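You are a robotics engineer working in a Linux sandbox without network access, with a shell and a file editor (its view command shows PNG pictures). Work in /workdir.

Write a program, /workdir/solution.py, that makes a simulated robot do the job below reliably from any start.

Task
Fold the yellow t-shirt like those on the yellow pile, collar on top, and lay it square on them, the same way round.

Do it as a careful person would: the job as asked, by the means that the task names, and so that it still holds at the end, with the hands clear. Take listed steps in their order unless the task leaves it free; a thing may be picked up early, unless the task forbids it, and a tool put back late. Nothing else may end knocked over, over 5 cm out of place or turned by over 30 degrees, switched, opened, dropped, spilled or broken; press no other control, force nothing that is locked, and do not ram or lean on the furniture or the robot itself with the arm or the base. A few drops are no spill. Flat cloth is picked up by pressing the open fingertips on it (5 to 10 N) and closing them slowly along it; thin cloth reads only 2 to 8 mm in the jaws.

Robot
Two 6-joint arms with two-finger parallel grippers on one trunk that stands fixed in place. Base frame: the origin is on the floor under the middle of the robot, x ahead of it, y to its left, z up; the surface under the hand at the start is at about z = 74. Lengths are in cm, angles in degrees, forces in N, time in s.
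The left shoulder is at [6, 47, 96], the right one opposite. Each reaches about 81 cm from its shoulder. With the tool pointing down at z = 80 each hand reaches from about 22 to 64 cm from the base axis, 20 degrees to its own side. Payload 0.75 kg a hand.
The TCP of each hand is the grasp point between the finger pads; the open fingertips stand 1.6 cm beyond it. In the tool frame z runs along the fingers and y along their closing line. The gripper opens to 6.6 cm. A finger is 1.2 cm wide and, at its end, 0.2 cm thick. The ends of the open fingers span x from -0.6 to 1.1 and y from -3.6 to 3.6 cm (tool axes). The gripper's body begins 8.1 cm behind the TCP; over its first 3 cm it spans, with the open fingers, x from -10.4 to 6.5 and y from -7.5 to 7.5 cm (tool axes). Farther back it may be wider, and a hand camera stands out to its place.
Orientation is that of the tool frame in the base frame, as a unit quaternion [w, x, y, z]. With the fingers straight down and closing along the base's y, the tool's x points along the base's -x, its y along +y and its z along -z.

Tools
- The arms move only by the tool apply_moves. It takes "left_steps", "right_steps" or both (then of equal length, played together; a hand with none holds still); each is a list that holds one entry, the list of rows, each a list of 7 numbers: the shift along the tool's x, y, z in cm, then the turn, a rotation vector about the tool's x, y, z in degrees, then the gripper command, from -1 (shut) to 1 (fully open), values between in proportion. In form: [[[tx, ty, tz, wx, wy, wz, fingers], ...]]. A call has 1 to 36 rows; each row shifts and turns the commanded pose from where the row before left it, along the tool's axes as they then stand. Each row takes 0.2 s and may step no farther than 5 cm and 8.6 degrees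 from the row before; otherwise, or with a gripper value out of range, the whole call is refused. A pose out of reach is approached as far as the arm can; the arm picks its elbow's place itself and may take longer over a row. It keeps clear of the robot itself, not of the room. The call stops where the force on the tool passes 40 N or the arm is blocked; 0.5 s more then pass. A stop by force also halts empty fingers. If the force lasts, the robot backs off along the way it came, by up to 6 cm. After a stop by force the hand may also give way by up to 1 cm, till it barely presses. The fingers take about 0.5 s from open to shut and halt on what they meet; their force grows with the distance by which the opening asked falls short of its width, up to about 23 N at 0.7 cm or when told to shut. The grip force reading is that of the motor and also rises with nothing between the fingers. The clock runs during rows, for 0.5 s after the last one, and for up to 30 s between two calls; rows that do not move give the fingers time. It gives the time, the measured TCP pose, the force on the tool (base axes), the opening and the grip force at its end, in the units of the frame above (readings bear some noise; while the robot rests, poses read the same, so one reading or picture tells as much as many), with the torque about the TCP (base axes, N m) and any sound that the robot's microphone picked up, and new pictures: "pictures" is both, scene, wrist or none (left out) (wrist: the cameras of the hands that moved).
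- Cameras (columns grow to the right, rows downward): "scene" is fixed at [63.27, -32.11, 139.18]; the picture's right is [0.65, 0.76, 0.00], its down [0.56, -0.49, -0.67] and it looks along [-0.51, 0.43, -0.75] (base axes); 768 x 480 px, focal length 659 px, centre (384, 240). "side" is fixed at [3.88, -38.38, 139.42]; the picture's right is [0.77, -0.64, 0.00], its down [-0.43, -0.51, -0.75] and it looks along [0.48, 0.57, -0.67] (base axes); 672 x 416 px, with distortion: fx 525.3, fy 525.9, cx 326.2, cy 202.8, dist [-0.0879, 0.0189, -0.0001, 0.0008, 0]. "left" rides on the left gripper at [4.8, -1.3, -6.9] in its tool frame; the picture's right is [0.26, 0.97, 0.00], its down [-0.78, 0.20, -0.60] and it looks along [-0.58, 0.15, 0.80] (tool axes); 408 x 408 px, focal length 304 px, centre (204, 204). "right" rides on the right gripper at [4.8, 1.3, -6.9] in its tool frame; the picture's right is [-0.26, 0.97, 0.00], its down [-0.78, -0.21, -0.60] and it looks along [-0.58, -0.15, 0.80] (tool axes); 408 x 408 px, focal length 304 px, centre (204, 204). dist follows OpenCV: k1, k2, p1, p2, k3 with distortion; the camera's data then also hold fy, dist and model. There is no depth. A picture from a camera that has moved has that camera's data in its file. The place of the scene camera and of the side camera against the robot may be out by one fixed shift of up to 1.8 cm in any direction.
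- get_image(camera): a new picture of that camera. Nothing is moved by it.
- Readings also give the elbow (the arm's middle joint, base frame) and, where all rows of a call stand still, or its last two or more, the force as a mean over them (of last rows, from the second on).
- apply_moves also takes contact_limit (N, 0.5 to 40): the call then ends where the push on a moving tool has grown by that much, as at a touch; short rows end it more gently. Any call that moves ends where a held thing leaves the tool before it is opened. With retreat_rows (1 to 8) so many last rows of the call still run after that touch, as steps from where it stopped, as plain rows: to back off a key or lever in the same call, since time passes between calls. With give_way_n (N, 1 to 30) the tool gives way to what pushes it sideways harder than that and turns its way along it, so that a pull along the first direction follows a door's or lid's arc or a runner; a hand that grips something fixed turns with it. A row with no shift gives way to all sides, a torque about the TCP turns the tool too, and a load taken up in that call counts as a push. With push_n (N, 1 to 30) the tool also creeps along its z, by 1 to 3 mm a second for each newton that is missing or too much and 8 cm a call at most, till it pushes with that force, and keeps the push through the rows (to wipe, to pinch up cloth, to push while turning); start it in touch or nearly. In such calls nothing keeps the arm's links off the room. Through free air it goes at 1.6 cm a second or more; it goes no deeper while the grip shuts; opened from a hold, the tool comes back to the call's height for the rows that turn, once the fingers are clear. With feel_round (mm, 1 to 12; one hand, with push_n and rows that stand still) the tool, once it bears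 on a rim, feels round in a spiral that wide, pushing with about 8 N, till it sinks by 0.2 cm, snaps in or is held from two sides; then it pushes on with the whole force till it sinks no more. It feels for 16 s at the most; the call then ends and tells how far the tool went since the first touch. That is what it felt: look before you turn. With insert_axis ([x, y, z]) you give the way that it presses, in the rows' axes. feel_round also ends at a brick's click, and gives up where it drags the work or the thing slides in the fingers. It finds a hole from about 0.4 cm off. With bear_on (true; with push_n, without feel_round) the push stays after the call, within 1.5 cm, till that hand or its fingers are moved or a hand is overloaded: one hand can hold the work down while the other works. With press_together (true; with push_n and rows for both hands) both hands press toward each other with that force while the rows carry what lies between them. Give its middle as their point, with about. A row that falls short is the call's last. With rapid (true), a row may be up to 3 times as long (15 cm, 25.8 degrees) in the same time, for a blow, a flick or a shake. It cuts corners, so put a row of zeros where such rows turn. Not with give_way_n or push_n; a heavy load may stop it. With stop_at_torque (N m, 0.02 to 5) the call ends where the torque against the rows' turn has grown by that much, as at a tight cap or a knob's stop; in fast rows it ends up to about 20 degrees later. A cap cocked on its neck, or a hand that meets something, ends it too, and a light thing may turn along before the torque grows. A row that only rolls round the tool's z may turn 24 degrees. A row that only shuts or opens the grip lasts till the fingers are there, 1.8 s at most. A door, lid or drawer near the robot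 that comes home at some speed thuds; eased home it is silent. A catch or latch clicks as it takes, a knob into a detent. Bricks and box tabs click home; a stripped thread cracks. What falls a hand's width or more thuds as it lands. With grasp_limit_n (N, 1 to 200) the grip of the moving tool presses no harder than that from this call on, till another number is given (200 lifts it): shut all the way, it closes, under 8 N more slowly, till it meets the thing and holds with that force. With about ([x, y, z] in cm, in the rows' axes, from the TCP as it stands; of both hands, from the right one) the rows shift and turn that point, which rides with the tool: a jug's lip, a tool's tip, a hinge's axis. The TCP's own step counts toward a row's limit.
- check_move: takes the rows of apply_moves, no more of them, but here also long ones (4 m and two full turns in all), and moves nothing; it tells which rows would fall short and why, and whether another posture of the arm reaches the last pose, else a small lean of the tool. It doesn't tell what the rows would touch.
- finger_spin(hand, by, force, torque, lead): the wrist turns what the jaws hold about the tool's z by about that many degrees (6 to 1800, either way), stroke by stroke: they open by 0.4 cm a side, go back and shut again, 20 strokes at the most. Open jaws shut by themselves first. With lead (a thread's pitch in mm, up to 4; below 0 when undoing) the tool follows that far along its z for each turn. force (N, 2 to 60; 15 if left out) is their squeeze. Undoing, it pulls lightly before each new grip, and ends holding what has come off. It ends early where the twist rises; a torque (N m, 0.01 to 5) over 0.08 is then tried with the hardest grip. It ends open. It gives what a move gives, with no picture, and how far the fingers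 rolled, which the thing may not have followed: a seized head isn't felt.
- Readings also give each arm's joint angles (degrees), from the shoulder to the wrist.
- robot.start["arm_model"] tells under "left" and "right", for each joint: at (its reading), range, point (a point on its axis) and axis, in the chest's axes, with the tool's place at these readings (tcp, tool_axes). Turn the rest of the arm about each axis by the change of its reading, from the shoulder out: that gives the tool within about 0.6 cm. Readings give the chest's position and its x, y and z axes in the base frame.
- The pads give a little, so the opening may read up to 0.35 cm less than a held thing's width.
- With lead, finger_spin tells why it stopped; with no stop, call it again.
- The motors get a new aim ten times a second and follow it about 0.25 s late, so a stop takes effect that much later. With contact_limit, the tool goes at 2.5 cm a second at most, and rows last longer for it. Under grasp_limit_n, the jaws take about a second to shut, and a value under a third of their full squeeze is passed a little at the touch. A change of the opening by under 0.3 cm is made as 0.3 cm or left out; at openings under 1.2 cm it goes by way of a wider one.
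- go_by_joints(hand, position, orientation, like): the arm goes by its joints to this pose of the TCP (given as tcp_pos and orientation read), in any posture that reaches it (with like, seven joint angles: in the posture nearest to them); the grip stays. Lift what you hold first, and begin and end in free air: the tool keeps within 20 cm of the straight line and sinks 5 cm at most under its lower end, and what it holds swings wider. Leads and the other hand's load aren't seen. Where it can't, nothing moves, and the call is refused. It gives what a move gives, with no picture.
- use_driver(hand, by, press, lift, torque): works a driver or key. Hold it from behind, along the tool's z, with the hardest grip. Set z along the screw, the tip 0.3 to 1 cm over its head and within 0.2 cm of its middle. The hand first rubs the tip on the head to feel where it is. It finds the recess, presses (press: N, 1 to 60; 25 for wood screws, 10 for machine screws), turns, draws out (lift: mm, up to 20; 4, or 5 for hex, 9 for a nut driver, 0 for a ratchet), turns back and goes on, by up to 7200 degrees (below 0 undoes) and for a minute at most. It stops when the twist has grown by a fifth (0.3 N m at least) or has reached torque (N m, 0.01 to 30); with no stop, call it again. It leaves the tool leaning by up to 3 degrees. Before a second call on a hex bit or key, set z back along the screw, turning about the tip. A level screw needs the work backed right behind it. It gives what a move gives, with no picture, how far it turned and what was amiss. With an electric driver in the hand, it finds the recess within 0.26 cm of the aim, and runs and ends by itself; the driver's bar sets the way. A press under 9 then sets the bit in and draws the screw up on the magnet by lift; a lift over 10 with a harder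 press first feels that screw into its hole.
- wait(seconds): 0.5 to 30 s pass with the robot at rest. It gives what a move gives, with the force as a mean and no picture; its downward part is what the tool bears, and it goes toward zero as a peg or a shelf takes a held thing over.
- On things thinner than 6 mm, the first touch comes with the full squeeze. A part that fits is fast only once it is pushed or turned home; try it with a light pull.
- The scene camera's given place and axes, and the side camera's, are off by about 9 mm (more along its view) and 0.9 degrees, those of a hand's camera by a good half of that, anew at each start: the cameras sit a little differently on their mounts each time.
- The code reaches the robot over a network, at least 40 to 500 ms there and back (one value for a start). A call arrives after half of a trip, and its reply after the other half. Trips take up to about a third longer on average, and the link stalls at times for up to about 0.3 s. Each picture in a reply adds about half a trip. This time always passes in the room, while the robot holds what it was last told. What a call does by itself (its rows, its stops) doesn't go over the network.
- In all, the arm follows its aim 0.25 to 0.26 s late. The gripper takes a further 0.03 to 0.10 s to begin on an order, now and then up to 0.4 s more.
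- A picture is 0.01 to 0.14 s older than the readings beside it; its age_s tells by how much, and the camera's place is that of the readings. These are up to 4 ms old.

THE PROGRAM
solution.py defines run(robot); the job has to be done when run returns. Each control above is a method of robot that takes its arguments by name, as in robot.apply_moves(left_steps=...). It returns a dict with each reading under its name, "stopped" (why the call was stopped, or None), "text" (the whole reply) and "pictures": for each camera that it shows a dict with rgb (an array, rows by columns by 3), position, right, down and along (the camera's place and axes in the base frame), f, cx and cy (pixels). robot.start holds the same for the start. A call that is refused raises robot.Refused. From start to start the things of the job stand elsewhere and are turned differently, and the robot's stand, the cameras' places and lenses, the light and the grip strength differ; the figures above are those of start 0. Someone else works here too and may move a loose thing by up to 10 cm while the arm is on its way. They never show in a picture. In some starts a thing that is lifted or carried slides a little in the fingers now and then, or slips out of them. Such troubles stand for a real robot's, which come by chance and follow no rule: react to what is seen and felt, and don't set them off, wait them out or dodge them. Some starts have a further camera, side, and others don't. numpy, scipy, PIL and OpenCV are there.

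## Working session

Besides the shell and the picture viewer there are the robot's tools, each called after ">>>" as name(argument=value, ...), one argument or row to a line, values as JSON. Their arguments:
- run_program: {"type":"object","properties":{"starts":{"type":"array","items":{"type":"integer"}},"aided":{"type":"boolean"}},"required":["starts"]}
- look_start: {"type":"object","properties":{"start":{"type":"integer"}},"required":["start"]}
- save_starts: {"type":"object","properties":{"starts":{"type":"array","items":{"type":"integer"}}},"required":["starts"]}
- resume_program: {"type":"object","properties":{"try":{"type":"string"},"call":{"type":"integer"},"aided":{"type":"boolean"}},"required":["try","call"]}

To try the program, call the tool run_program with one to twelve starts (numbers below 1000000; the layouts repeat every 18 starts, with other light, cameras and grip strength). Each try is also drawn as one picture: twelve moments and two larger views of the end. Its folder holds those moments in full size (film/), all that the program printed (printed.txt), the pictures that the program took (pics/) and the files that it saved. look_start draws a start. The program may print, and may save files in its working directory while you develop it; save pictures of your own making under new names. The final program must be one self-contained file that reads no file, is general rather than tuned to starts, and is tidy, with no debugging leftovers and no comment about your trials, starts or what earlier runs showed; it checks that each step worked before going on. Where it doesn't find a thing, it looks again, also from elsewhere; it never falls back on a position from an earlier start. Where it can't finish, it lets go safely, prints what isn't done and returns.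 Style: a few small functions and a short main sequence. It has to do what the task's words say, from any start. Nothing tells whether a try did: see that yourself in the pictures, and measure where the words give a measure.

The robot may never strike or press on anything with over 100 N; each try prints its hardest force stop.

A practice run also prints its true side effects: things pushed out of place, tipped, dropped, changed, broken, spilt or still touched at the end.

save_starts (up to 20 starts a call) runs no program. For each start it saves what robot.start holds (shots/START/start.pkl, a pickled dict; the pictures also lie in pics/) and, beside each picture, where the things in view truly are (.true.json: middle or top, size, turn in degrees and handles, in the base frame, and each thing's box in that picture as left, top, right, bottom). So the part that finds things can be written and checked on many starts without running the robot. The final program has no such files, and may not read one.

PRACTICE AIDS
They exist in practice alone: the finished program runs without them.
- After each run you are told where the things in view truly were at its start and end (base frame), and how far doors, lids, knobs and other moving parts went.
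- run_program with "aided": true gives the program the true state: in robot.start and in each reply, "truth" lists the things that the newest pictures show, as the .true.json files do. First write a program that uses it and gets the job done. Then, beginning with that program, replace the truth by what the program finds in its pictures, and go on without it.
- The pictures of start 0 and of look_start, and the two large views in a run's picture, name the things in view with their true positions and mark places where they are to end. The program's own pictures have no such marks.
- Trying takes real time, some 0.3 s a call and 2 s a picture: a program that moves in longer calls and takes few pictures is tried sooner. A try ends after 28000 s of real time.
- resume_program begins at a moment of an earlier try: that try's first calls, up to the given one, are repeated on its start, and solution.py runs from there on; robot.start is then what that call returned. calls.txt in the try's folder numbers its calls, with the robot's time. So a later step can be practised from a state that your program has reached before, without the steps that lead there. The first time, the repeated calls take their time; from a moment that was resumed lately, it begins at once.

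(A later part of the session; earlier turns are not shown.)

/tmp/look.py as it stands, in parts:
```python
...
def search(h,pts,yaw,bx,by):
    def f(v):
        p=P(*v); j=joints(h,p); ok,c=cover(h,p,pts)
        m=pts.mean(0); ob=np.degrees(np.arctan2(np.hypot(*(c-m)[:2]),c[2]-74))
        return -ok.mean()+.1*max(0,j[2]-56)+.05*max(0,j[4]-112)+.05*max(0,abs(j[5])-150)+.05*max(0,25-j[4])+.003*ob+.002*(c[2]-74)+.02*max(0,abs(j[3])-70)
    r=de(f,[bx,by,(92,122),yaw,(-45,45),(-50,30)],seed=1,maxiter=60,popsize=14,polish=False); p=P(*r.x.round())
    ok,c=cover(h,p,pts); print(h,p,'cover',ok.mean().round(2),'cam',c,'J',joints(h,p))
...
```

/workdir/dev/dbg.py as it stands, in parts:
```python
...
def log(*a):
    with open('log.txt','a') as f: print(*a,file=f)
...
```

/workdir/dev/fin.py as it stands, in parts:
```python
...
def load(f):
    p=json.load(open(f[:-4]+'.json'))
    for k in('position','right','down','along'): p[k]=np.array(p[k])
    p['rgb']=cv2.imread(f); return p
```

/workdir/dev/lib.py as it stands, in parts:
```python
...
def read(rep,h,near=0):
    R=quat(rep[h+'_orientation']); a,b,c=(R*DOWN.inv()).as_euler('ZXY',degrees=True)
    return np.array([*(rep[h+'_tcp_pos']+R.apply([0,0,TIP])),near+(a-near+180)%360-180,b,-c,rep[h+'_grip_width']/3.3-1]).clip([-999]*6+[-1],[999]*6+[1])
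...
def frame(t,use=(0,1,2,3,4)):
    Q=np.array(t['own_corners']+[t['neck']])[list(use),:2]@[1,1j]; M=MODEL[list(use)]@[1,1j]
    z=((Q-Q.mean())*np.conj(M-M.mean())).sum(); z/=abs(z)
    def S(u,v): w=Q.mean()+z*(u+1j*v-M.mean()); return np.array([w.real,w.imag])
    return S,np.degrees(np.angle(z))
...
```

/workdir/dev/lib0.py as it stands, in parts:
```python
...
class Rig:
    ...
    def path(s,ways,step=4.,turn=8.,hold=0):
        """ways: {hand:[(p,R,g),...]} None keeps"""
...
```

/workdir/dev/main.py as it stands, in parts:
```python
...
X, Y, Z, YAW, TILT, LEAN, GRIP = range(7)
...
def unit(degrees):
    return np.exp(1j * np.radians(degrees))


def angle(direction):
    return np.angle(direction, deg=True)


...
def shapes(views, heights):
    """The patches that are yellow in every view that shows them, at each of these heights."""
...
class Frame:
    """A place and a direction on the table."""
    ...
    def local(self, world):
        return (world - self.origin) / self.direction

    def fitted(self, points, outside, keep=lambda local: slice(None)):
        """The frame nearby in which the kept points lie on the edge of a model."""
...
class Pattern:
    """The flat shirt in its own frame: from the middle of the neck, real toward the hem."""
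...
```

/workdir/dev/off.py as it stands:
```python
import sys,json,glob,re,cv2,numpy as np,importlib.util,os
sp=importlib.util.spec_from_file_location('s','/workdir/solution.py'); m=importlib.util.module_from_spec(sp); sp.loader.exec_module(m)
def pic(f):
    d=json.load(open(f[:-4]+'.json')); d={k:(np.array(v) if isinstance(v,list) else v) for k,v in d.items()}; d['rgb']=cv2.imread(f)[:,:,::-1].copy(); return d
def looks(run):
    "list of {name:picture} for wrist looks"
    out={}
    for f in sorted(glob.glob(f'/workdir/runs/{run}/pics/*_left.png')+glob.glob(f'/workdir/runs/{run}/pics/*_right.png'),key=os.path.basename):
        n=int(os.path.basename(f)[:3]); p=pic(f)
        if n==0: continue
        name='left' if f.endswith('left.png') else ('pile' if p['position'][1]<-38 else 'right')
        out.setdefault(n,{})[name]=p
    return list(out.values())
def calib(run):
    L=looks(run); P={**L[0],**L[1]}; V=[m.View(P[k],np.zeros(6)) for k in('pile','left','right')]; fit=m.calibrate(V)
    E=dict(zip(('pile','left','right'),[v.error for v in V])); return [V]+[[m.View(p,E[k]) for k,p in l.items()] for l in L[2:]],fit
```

```bash
cd /workdir; cat > /tmp/t1.py <<'EOF'
import sys; sys.path.insert(0,'/workdir/dev'); import os; os.chdir('/tmp')
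from off import *
import pickle
out={}
for r in ['018_start%d'%s for s in (18,19,20,21,24,25,26,28,31,32)]+['015_start%d'%s for s in (12,8,0,10,6)]:
    L,fit=calib(r); pat=m.Pattern(max(m.shapes(L[0][1:],[74.3]),key=lambda s:s.area))
    S=[max(m.shapes(v,[74.6]),key=lambda s:s.area) for v in L[1:4]]
    F=m.Frame(S[0].middle+20.5j,-1j).fitted(S[0].edge,pat.outside)
    a=F.local(S[0].cells); b=pat.frame.local(pat.shape.cells)
    d=[np.ptp((b/m.unit(k)).real)-np.ptp((a/m.unit(k)).real) for k in (0,30,60,90,120,150)]
    print(r,'fit %.1f misfit %.2f area %.0f %.0f'%(fit,F.misfit,pat.shape.area,S[0].area-pat.shape.area),np.round(d,1),'%.1f'%m.angle(F.direction))
EOF
python3 /tmp/t1.py
```

```text
018_start18 fit 0.5 misfit 0.66 area 1568 -68 [0.9 1.5 1.2 0.9 0.8 1.3] -86.5
018_start19 fit 0.5 misfit 0.45 area 1547 -41 [0.3 1.1 0.6 1.  0.6 0.8] -88.2
018_start20 fit 0.5 misfit 0.91 area 1532 -87 [ 1.7  2.4  1.5  1.6  0.3 -0.1] -86.8
018_start21 fit 0.4 misfit 0.82 area 1592 -75 [1.  2.3 2.  1.  0.3 0.5] -86.3
018_start24 fit 0.5 misfit 0.45 area 1550 -46 [0.9 1.2 0.8 0.8 0.2 0.4] -89.9
018_start25 fit 0.4 misfit 1.67 area 1553 -102 [2.3 2.4 2.3 2.2 0.4 0.3] -84.7
018_start26 fit 0.4 misfit 0.47 area 1514 -23 [0.7 1.1 0.7 0.8 0.2 0.3] -91.3
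018_start28 fit 0.5 misfit 0.86 area 1525 -60 [1.2 2.2 1.4 1.5 0.6 0.6] -89.2
018_start31 fit 0.5 misfit 0.72 area 1589 -72 [1.1 1.7 1.3 0.8 0.7 1. ] -88.3
018_start32 fit 0.5 misfit 0.72 area 1588 -71 [1.2 1.7 1.4 0.7 0.3 0.9] -87.7
015_start12 fit 0.5 misfit 1.89 area 1538 -150 [1.3 2.2 3.5 4.9 1.1 1.7] -80.1
015_start8 fit 0.5 misfit 1.08 area 1579 -91 [1.4 2.1 1.8 2.1 0.5 0.5] -89.8
015_start0 fit 0.4 misfit 0.64 area 1564 -69 [1.2 1.  1.6 2.3 0.6 1. ] -85.6
015_start10 fit 0.5 misfit 0.45 area 1569 -52 [0.6 1.3 0.9 0.8 0.2 0.5] -89.7
015_start6 fit 0.5 misfit 0.51 area 1586 -50 [0.7 1.4 1.1 0.6 0.5 1.1] -90.2
```

```bash
cd /workdir; for r in 018_start20 018_start25 018_start28 015_start12 018_start19 018_start24 018_start26; do echo $r; grep -E "^ +[89] turn_cloth t" runs/$r/log.txt | sed -E "s/turn_cloth t=[0-9]+//; s/ +/ /g; s/ w .*//" | paste - - ; done
```

```text
018_start20
 8 l [ 53.2 17.1 73.7 -32.4 0. 0. 1. ] off [-0.2 -0.5 0.5 -0.1 -0.5 0. ] F [-6.7 3.2 5.3]	 8 r [ 36.3 -15. 73.7 -55.1 0. 0. 1. ] off [ 0.8 -0.1 0.4 -0.6 0.3 -0. ] F [3.2 2.6 5.8]
018_start25
 8 l [ 53.2 17.5 73.7 -32. 0. 0. 1. ] off [ 0. -0.5 0.6 -0.1 -0.3 0.5] F [-5.4 3.6 6.1]	 8 r [ 36.3 -14.6 73.7 -54.2 0. 0. 1. ] off [ 0.9 0.1 0.4 -0.8 1. -0. ] F [3.7 2.2 5.1]
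018_start28
 8 l [ 53.2 17.3 73.7 -32.2 0. 0. 1. ] off [-0.2 -0.3 0.6 -0.1 -0.2 0.2] F [-6.5 2.3 4.8]	 8 r [ 36.3 -14.8 73.7 -55.2 0. 0. 1. ] off [ 1.2 -0.1 0.5 -0.3 0.9 -0.3] F [4.8 1.4 8. ]
015_start12
 8 l [ 53.2 17.3 73.7 -32.2 0. 0. 1. ] off [-0.2 -0.7 0.7 -0.3 -0.5 0.7] F [-7.5 3.9 6.8]	 8 r [ 36.3 -14.8 73.7 -55.5 0. 0. 1. ] off [ 1.3 -0.1 0.7 -0.5 0.9 -0.1] F [4.9 1.5 8.9]
018_start19
 8 l [ 53.2 17. 73.7 -32.5 0. 0. 1. ] off [-0.1 -0.5 0.6 -0.3 -0.3 0.6] F [-6.4 4.1 8.3]	 8 r [ 36.3 -15.2 73.7 -56. 0. 0. 1. ] off [ 1.1 0.1 0.5 -0.4 1.1 -0.1] F [5.1 1.4 6.7]
018_start24
 8 l [ 53.2 17.5 73.7 -32.1 0. 0. 1. ] off [-0. -0.3 0.5 0.2 0. 0.1] F [-3.1 1.2 5.3]	 8 r [ 36.3 -14.7 73.7 -55.3 0. 0. 1. ] off [ 1.2 -0. 0.6 0.2 0.8 -0.2] F [4.4 2. 6.4]
018_start26
 8 l [ 53.2 17.4 73.7 -32.1 0. 0. 1. ] off [-0.2 -0.6 0.6 0.3 -0.6 0.4] F [-6.8 3.8 4.5]	 8 r [ 36.3 -14.7 73.7 -54.8 0. 0. 1. ] off [ 1.3 -0. 0.7 -0.1 1.2 0. ] F [5.6 1.1 8.8]
```

```bash
cd /workdir; python3 - <<'EOF'
import cv2,numpy as np
R=[]
for r in ('018_start20','018_start25','018_start28','018_start21'):
    R.append(np.vstack([cv2.resize(cv2.imread(f'runs/{r}/L0{n}.png')[a:b,20:300],None,fx=1.5,fy=1.5,interpolation=cv2.INTER_CUBIC) for n,a,b in ((4,80,290),(5,140,290))]))
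cv2.imwrite('/tmp/b.png',np.hstack(R))
EOF
for s in 20 25 28 21; do grep -E "FIT|LOOK [345] " runs/018_start$s/log.txt | cut -c1-130; done
```

```text
LOOK 3 call 11 _cloth/cloth [('neck', [43.7, 22.7, 74.2], 'hem', [[29.3, -21.1, 74.2], [62.4, -18.4, 74.2]], 'top', 75.8), ([34.1,
FIT _fitted 43.5+22.5j -86.8 misfit 0.91 from 45.0+22.3j -90.0
LOOK 4 call 19 _cloth/cloth [('neck', [39.8, 22.3, 74.2], 'hem', [[40.2, -20.7, 74.2], [58.5, -19.8, 74.2]], 'top', 76.1), ([34.1,
FIT _fitted 38.8+22.2j -85.6 misfit 0.60 from 42.0+22.4j -86.8
LOOK 5 call 27 _cloth/cloth [('neck', [42.4, 22.4, 74.2], 'hem', [[40.5, -20.3, 74.2], [49.0, -20.0, 74.2]], 'top', 76.6), ([34.1,
LOOK 3 call 11 _cloth/cloth [('neck', [44.6, 22.3, 74.2], 'hem', [[30.4, -21.5, 74.2], [63.3, -17.8, 74.2]], 'top', 76.3)]
FIT _fitted 42.3+24.1j -84.7 misfit 1.67 from 45.0+22.7j -90.0
LOOK 4 call 19 _cloth/cloth [('neck', [41.4, 22.5, 74.2], 'hem', [[40.1, -19.2, 74.2], [59.7, -19.4, 74.2]], 'top', 76.4)]
FIT _fitted 41.0+22.7j -87.5 misfit 0.75 from 40.8+23.9j -84.7
LOOK 5 call 30 _cloth/cloth [('neck', [43.7, 22.4, 74.2], 'hem', [[40.7, -19.3, 74.2], [49.2, -19.6, 74.1]], 'top', 76.6)]
LOOK 3 call 11 _cloth/cloth [('neck', [45.6, 22.6, 74.2], 'hem', [[29.9, -20.9, 74.2], [63.1, -19.5, 74.2]], 'top', 75.6)]
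FIT _fitted 45.7+21.5j -89.2 misfit 0.86 from 45.0+22.5j -90.0
LOOK 4 call 19 _cloth/cloth [('neck', [41.7, 22.9, 74.2], 'hem', [[37.4, -19.2, 74.2], [58.0, -19.9, 74.2]], 'top', 77.0)]
FIT _fitted 41.4+21.9j -90.2 misfit 0.72 from 44.2+21.5j -89.2
LOOK 5 call 32 _cloth/cloth [('neck', [44.8, 22.6, 74.2], 'hem', [[37.4, -19.5, 74.2], [45.5, -19.8, 74.1]], 'top', 76.6)]
LOOK 3 call 11 _cloth/cloth [('neck', [43.8, 22.5, 74.2], 'hem', [[30.2, -21.3, 74.2], [63.4, -19.1, 74.2]], 'top', 75.0)]
FIT _fitted 43.7+22.4j -86.3 misfit 0.82 from 45.0+22.8j -90.0
LOOK 4 call 19 _cloth/cloth [('neck', [41.9, 22.7, 74.2], 'hem', [[41.4, -20.0, 74.2], [59.5, -20.0, 74.3]], 'top', 76.0)]
FIT _fitted 41.7+22.4j -89.2 misfit 0.51 from 42.2+22.3j -86.3
LOOK 5 call 27 _cloth/cloth [('neck', [44.1, 22.7, 74.2], 'hem', [[42.8, -19.6, 74.2], [45.5, -19.0, 74.1]], 'top', 76.5)]
```

View /tmp/b.png

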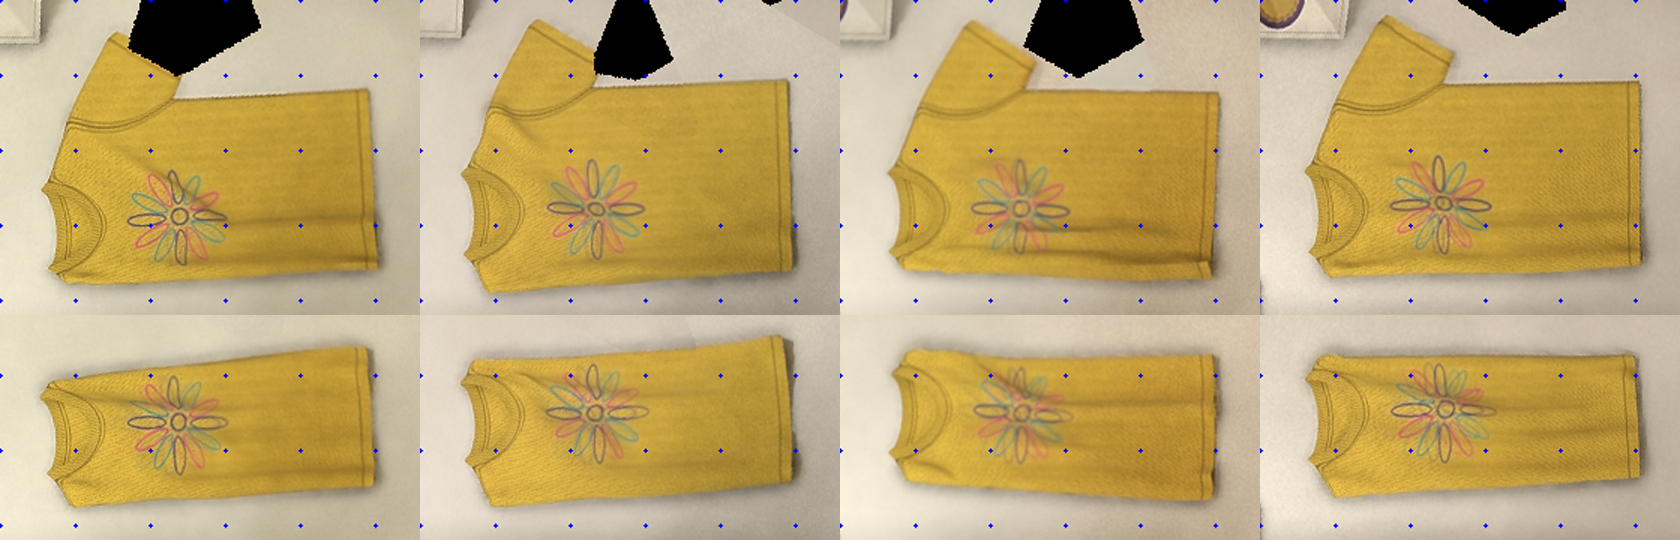

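```bash
cd /workdir; cat > /tmp/t2.py <<'EOF'
import sys,glob,re,cv2,numpy as np
def meas(f):
    im=cv2.imread(f).astype('f'); b,g,r=im.transpose(2,0,1); H=im.shape[0]; x1=14+H/5
    tone=(np.minimum(r,g)-b)/(np.minimum(r,g)+6)*(g>.55*r); Y=(tone>.6*np.median(tone[tone>.5]))&(r>40)
    Y2=cv2.morphologyEx(Y.astype('u1'),cv2.MORPH_CLOSE,np.ones((5,5))); Y2[:,300:]=0
    c=max(cv2.findContours(Y2,0,1)[0],key=cv2.contourArea); M=cv2.drawContours(np.zeros_like(Y2),[c],-1,1,-1)>0
    G=(x1-np.arange(H)/5)[:,None]+1j*(34-np.arange(im.shape[1])/5)[None,:]
    hue=b/(r+g); inner=cv2.erode(M.astype('u1'),np.ones((5,5)))>0; P=inner&(hue>np.median(hue[inner])+.07)
    p=G[P]; c=np.median(p.real)+1j*np.median(p.imag); p=p[abs(p-c)<9]; c=(np.percentile(p.real,4)+np.percentile(p.real,96))/2+1j*p.imag.mean()
    C=G[M]; top=C.imag.max(); col=C[C.imag>top-1.3]; n=(col.real.min()+col.real.max())/2
    def e(y): s=C.real[abs(C.imag-y)<.7]; return s.min(),s.max()
    return c,n,e(top-6),e(c.imag),e(C.imag.min()+3)
A=[]
for r in sorted(glob.glob('/workdir/runs/01[58]_*')):
    t=re.search(r"LOOK 5 .*?'neck', \[([\d.]+)",open(r+'/log.txt').read()); c,n,s,p,h=meas(r+'/L05.png'); c4,_,s4,p4,h4=meas(r+'/L04.png')
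    a=[c4.real-p4[0],h4[1]-h4[0],float(t[1])-s[0],s[1]-float(t[1]),c.real-p[0],p[1]-c.real,h[1]-h[0]]; A.append(a)
    print(r[14:],'1st: near %.1f hemw %.1f | shoulder near %.1f far %.1f | print near %.1f far %.1f | hem w %.1f'%tuple(a))
print(np.mean(A,0).round(1),np.std(A,0).round(1))
EOF
python3 /tmp/t2.py
```

```text
015_start0 1st: near 9.2 hemw 24.0 | shoulder near 10.7 far 8.1 | print near 10.3 far 7.9 | hem w 18.2
015_start10 1st: near 8.6 hemw 23.4 | shoulder near 8.0 far 9.6 | print near 9.4 far 8.0 | hem w 17.8
015_start12 1st: near 11.3 hemw 24.6 | shoulder near 14.0 far 6.2 | print near 12.8 far 6.2 | hem w 18.4
015_start13 1st: near 8.8 hemw 24.0 | shoulder near 9.9 far 8.5 | print near 9.8 far 8.0 | hem w 18.4
015_start14 1st: near 8.5 hemw 23.2 | shoulder near 9.6 far 7.2 | print near 9.7 far 6.9 | hem w 17.0
015_start16 1st: near 10.2 hemw 25.4 | shoulder near 10.5 far 7.5 | print near 11.3 far 6.9 | hem w 20.4
015_start2 1st: near 9.4 hemw 24.8 | shoulder near 10.2 far 6.6 | print near 10.7 far 6.7 | hem w 19.6
015_start6 1st: near 8.8 hemw 23.8 | shoulder near 9.1 far 8.5 | print near 9.5 far 8.3 | hem w 18.4
015_start7 1st: near 9.0 hemw 24.2 | shoulder near 8.9 far 9.3 | print near 10.0 far 8.8 | hem w 20.0
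015_start8 1st: near 9.7 hemw 24.4 | shoulder near 10.4 far 9.6 | print near 10.8 far 9.2 | hem w 18.4
018_start18 1st: near 9.0 hemw 24.4 | shoulder near 9.3 far 8.7 | print near 9.8 far 7.8 | hem w 18.8
018_start19 1st: near 9.1 hemw 24.4 | shoulder near 10.2 far 7.2 | print near 10.7 far 6.5 | hem w 18.6
018_start20 1st: near 8.6 hemw 23.8 | shoulder near 9.8 far 7.6 | print near 9.8 far 7.8 | hem w 18.6
018_start21 1st: near 9.1 hemw 24.4 | shoulder near 10.1 far 8.3 | print near 10.2 far 7.6 | hem w 16.4
018_start24 1st: near 8.5 hemw 23.8 | shoulder near 8.7 far 8.7 | print near 9.5 far 7.9 | hem w 18.8
018_start25 1st: near 10.0 hemw 25.2 | shoulder near 11.1 far 8.5 | print near 11.1 far 7.7 | hem w 19.6
018_start26 1st: near 9.4 hemw 25.0 | shoulder near 9.0 far 9.2 | print near 9.8 far 7.8 | hem w 18.4
018_start28 1st: near 8.9 hemw 24.6 | shoulder near 9.2 far 8.4 | print near 9.8 far 7.6 | hem w 19.2
018_start31 1st: near 8.9 hemw 24.8 | shoulder near 9.6 far 8.2 | print near 9.8 far 7.8 | hem w 18.4
018_start32 1st: near 8.5 hemw 24.4 | shoulder near 8.4 far 8.6 | print near 9.9 far 7.5 | hem w 18.0
[ 9.2 24.3  9.8  8.2 10.2  7.6 18.6] [0.7 0.6 1.2 0.9 0.8 0.7 0.9]/tmp/t2.py:8: RuntimeWarning: divide by zero encountered in divide
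  hue=b/(r+g); inner=cv2.erode(M.astype('u1'),np.ones((5,5)))>0; P=inner&(hue>np.median(hue[inner])+.07)
/tmp/t2.py:8: RuntimeWarning: invalid value encountered in divide
  hue=b/(r+g); inner=cv2.erode(M.astype('u1'),np.ones((5,5)))>0; P=inner&(hue>np.median(hue[inner])+.07)
```

```bash
cd /workdir; python3 - <<'EOF'
import cv2,numpy as np
R=[cv2.resize(cv2.imread(f'runs/018_start{s}/L06.png')[0:330,0:260],None,fx=1.3,fy=1.3) for s in (20,24)]+[cv2.resize(cv2.imread(f'runs/018_start{s}/L05.png')[0:330,0:260],None,fx=1.3,fy=1.3) for s in (18,21)]
cv2.imwrite('/tmp/b.png',np.hstack(R))
import json
for s in (22,29,18,20):
    for c in ('scene','side'):
        for t in json.load(open(f'shots/{s}/pics/000_{c}.true.json'))['things']:
            if t['name'] in('leaflet','pin board','beadable pen'): print(s,{k:v for k,v in t.items() if k!='box'})
EOF
```

```text
22 {'name': 'pin board', 'centre': [33.3, 35.0, 74.7], 'size': [19.0, 8.4, 1.4], 'yaw': -90.0, 'tilt': 0, 'foot_top_z': [74.0, 75.4]}
22 {'name': 'pin board', 'centre': [33.3, 35.0, 74.7], 'size': [19.0, 8.4, 1.4], 'yaw': -90.0, 'tilt': 0, 'foot_top_z': [74.0, 75.4]}
29 {'name': 'beadable pen', 'centre': [45.8, 35.0, 83.0], 'size': [1.1, 1.3, 16.0], 'yaw': -90.0, 'tilt': 0, 'foot_top_z': [75.0, 91.0]}
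29 {'name': 'pin board', 'centre': [33.3, 35.0, 74.7], 'size': [19.0, 8.4, 1.4], 'yaw': -90.0, 'tilt': 0, 'foot_top_z': [74.0, 75.4]}
29 {'name': 'beadable pen', 'centre': [45.8, 35.0, 83.0], 'size': [1.1, 1.3, 16.0], 'yaw': -90.0, 'tilt': 0, 'foot_top_z': [75.0, 91.0]}
29 {'name': 'pin board', 'centre': [33.3, 35.0, 74.7], 'size': [19.0, 8.4, 1.4], 'yaw': -90.0, 'tilt': 0, 'foot_top_z': [74.0, 75.4]}
18 {'name': 'beadable pen', 'centre': [40.8, 40.0, 83.0], 'size': [1.1, 1.3, 16.0], 'yaw': -90.0, 'tilt': 0, 'foot_top_z': [75.0, 91.0]}
18 {'name': 'pin board', 'centre': [28.3, 40.0, 74.7], 'size': [19.0, 8.4, 1.4], 'yaw': -90.0, 'tilt': 0, 'foot_top_z': [74.0, 75.4]}
18 {'name': 'beadable pen', 'centre': [40.8, 40.0, 83.0], 'size': [1.1, 1.3, 16.0], 'yaw': -90.0, 'tilt': 0, 'foot_top_z': [75.0, 91.0]}
18 {'name': 'pin board', 'centre': [28.3, 40.0, 74.7], 'size': [19.0, 8.4, 1.4], 'yaw': -90.0, 'tilt': 0, 'foot_top_z': [74.0, 75.4]}
20 {'name': 'beadable pen', 'centre': [40.8, 45.0, 83.0], 'size': [1.1, 1.3, 16.0], 'yaw': -90.0, 'tilt': 0, 'foot_top_z': [75.0, 91.0]}
20 {'name': 'pin board', 'centre': [28.3, 45.0, 74.7], 'size': [19.0, 8.4, 1.4], 'yaw': -90.0, 'tilt': 0, 'foot_top_z': [74.0, 75.4]}
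20 {'name': 'beadable pen', 'centre': [40.8, 45.0, 83.0], 'size': [1.1, 1.3, 16.0], 'yaw': -90.0, 'tilt': 0, 'foot_top_z': [75.0, 91.0]}
20 {'name': 'pin board', 'centre': [28.3, 45.0, 74.7], 'size': [19.0, 8.4, 1.4], 'yaw': -90.0, 'tilt': 0, 'foot_top_z': [74.0, 75.4]}
```

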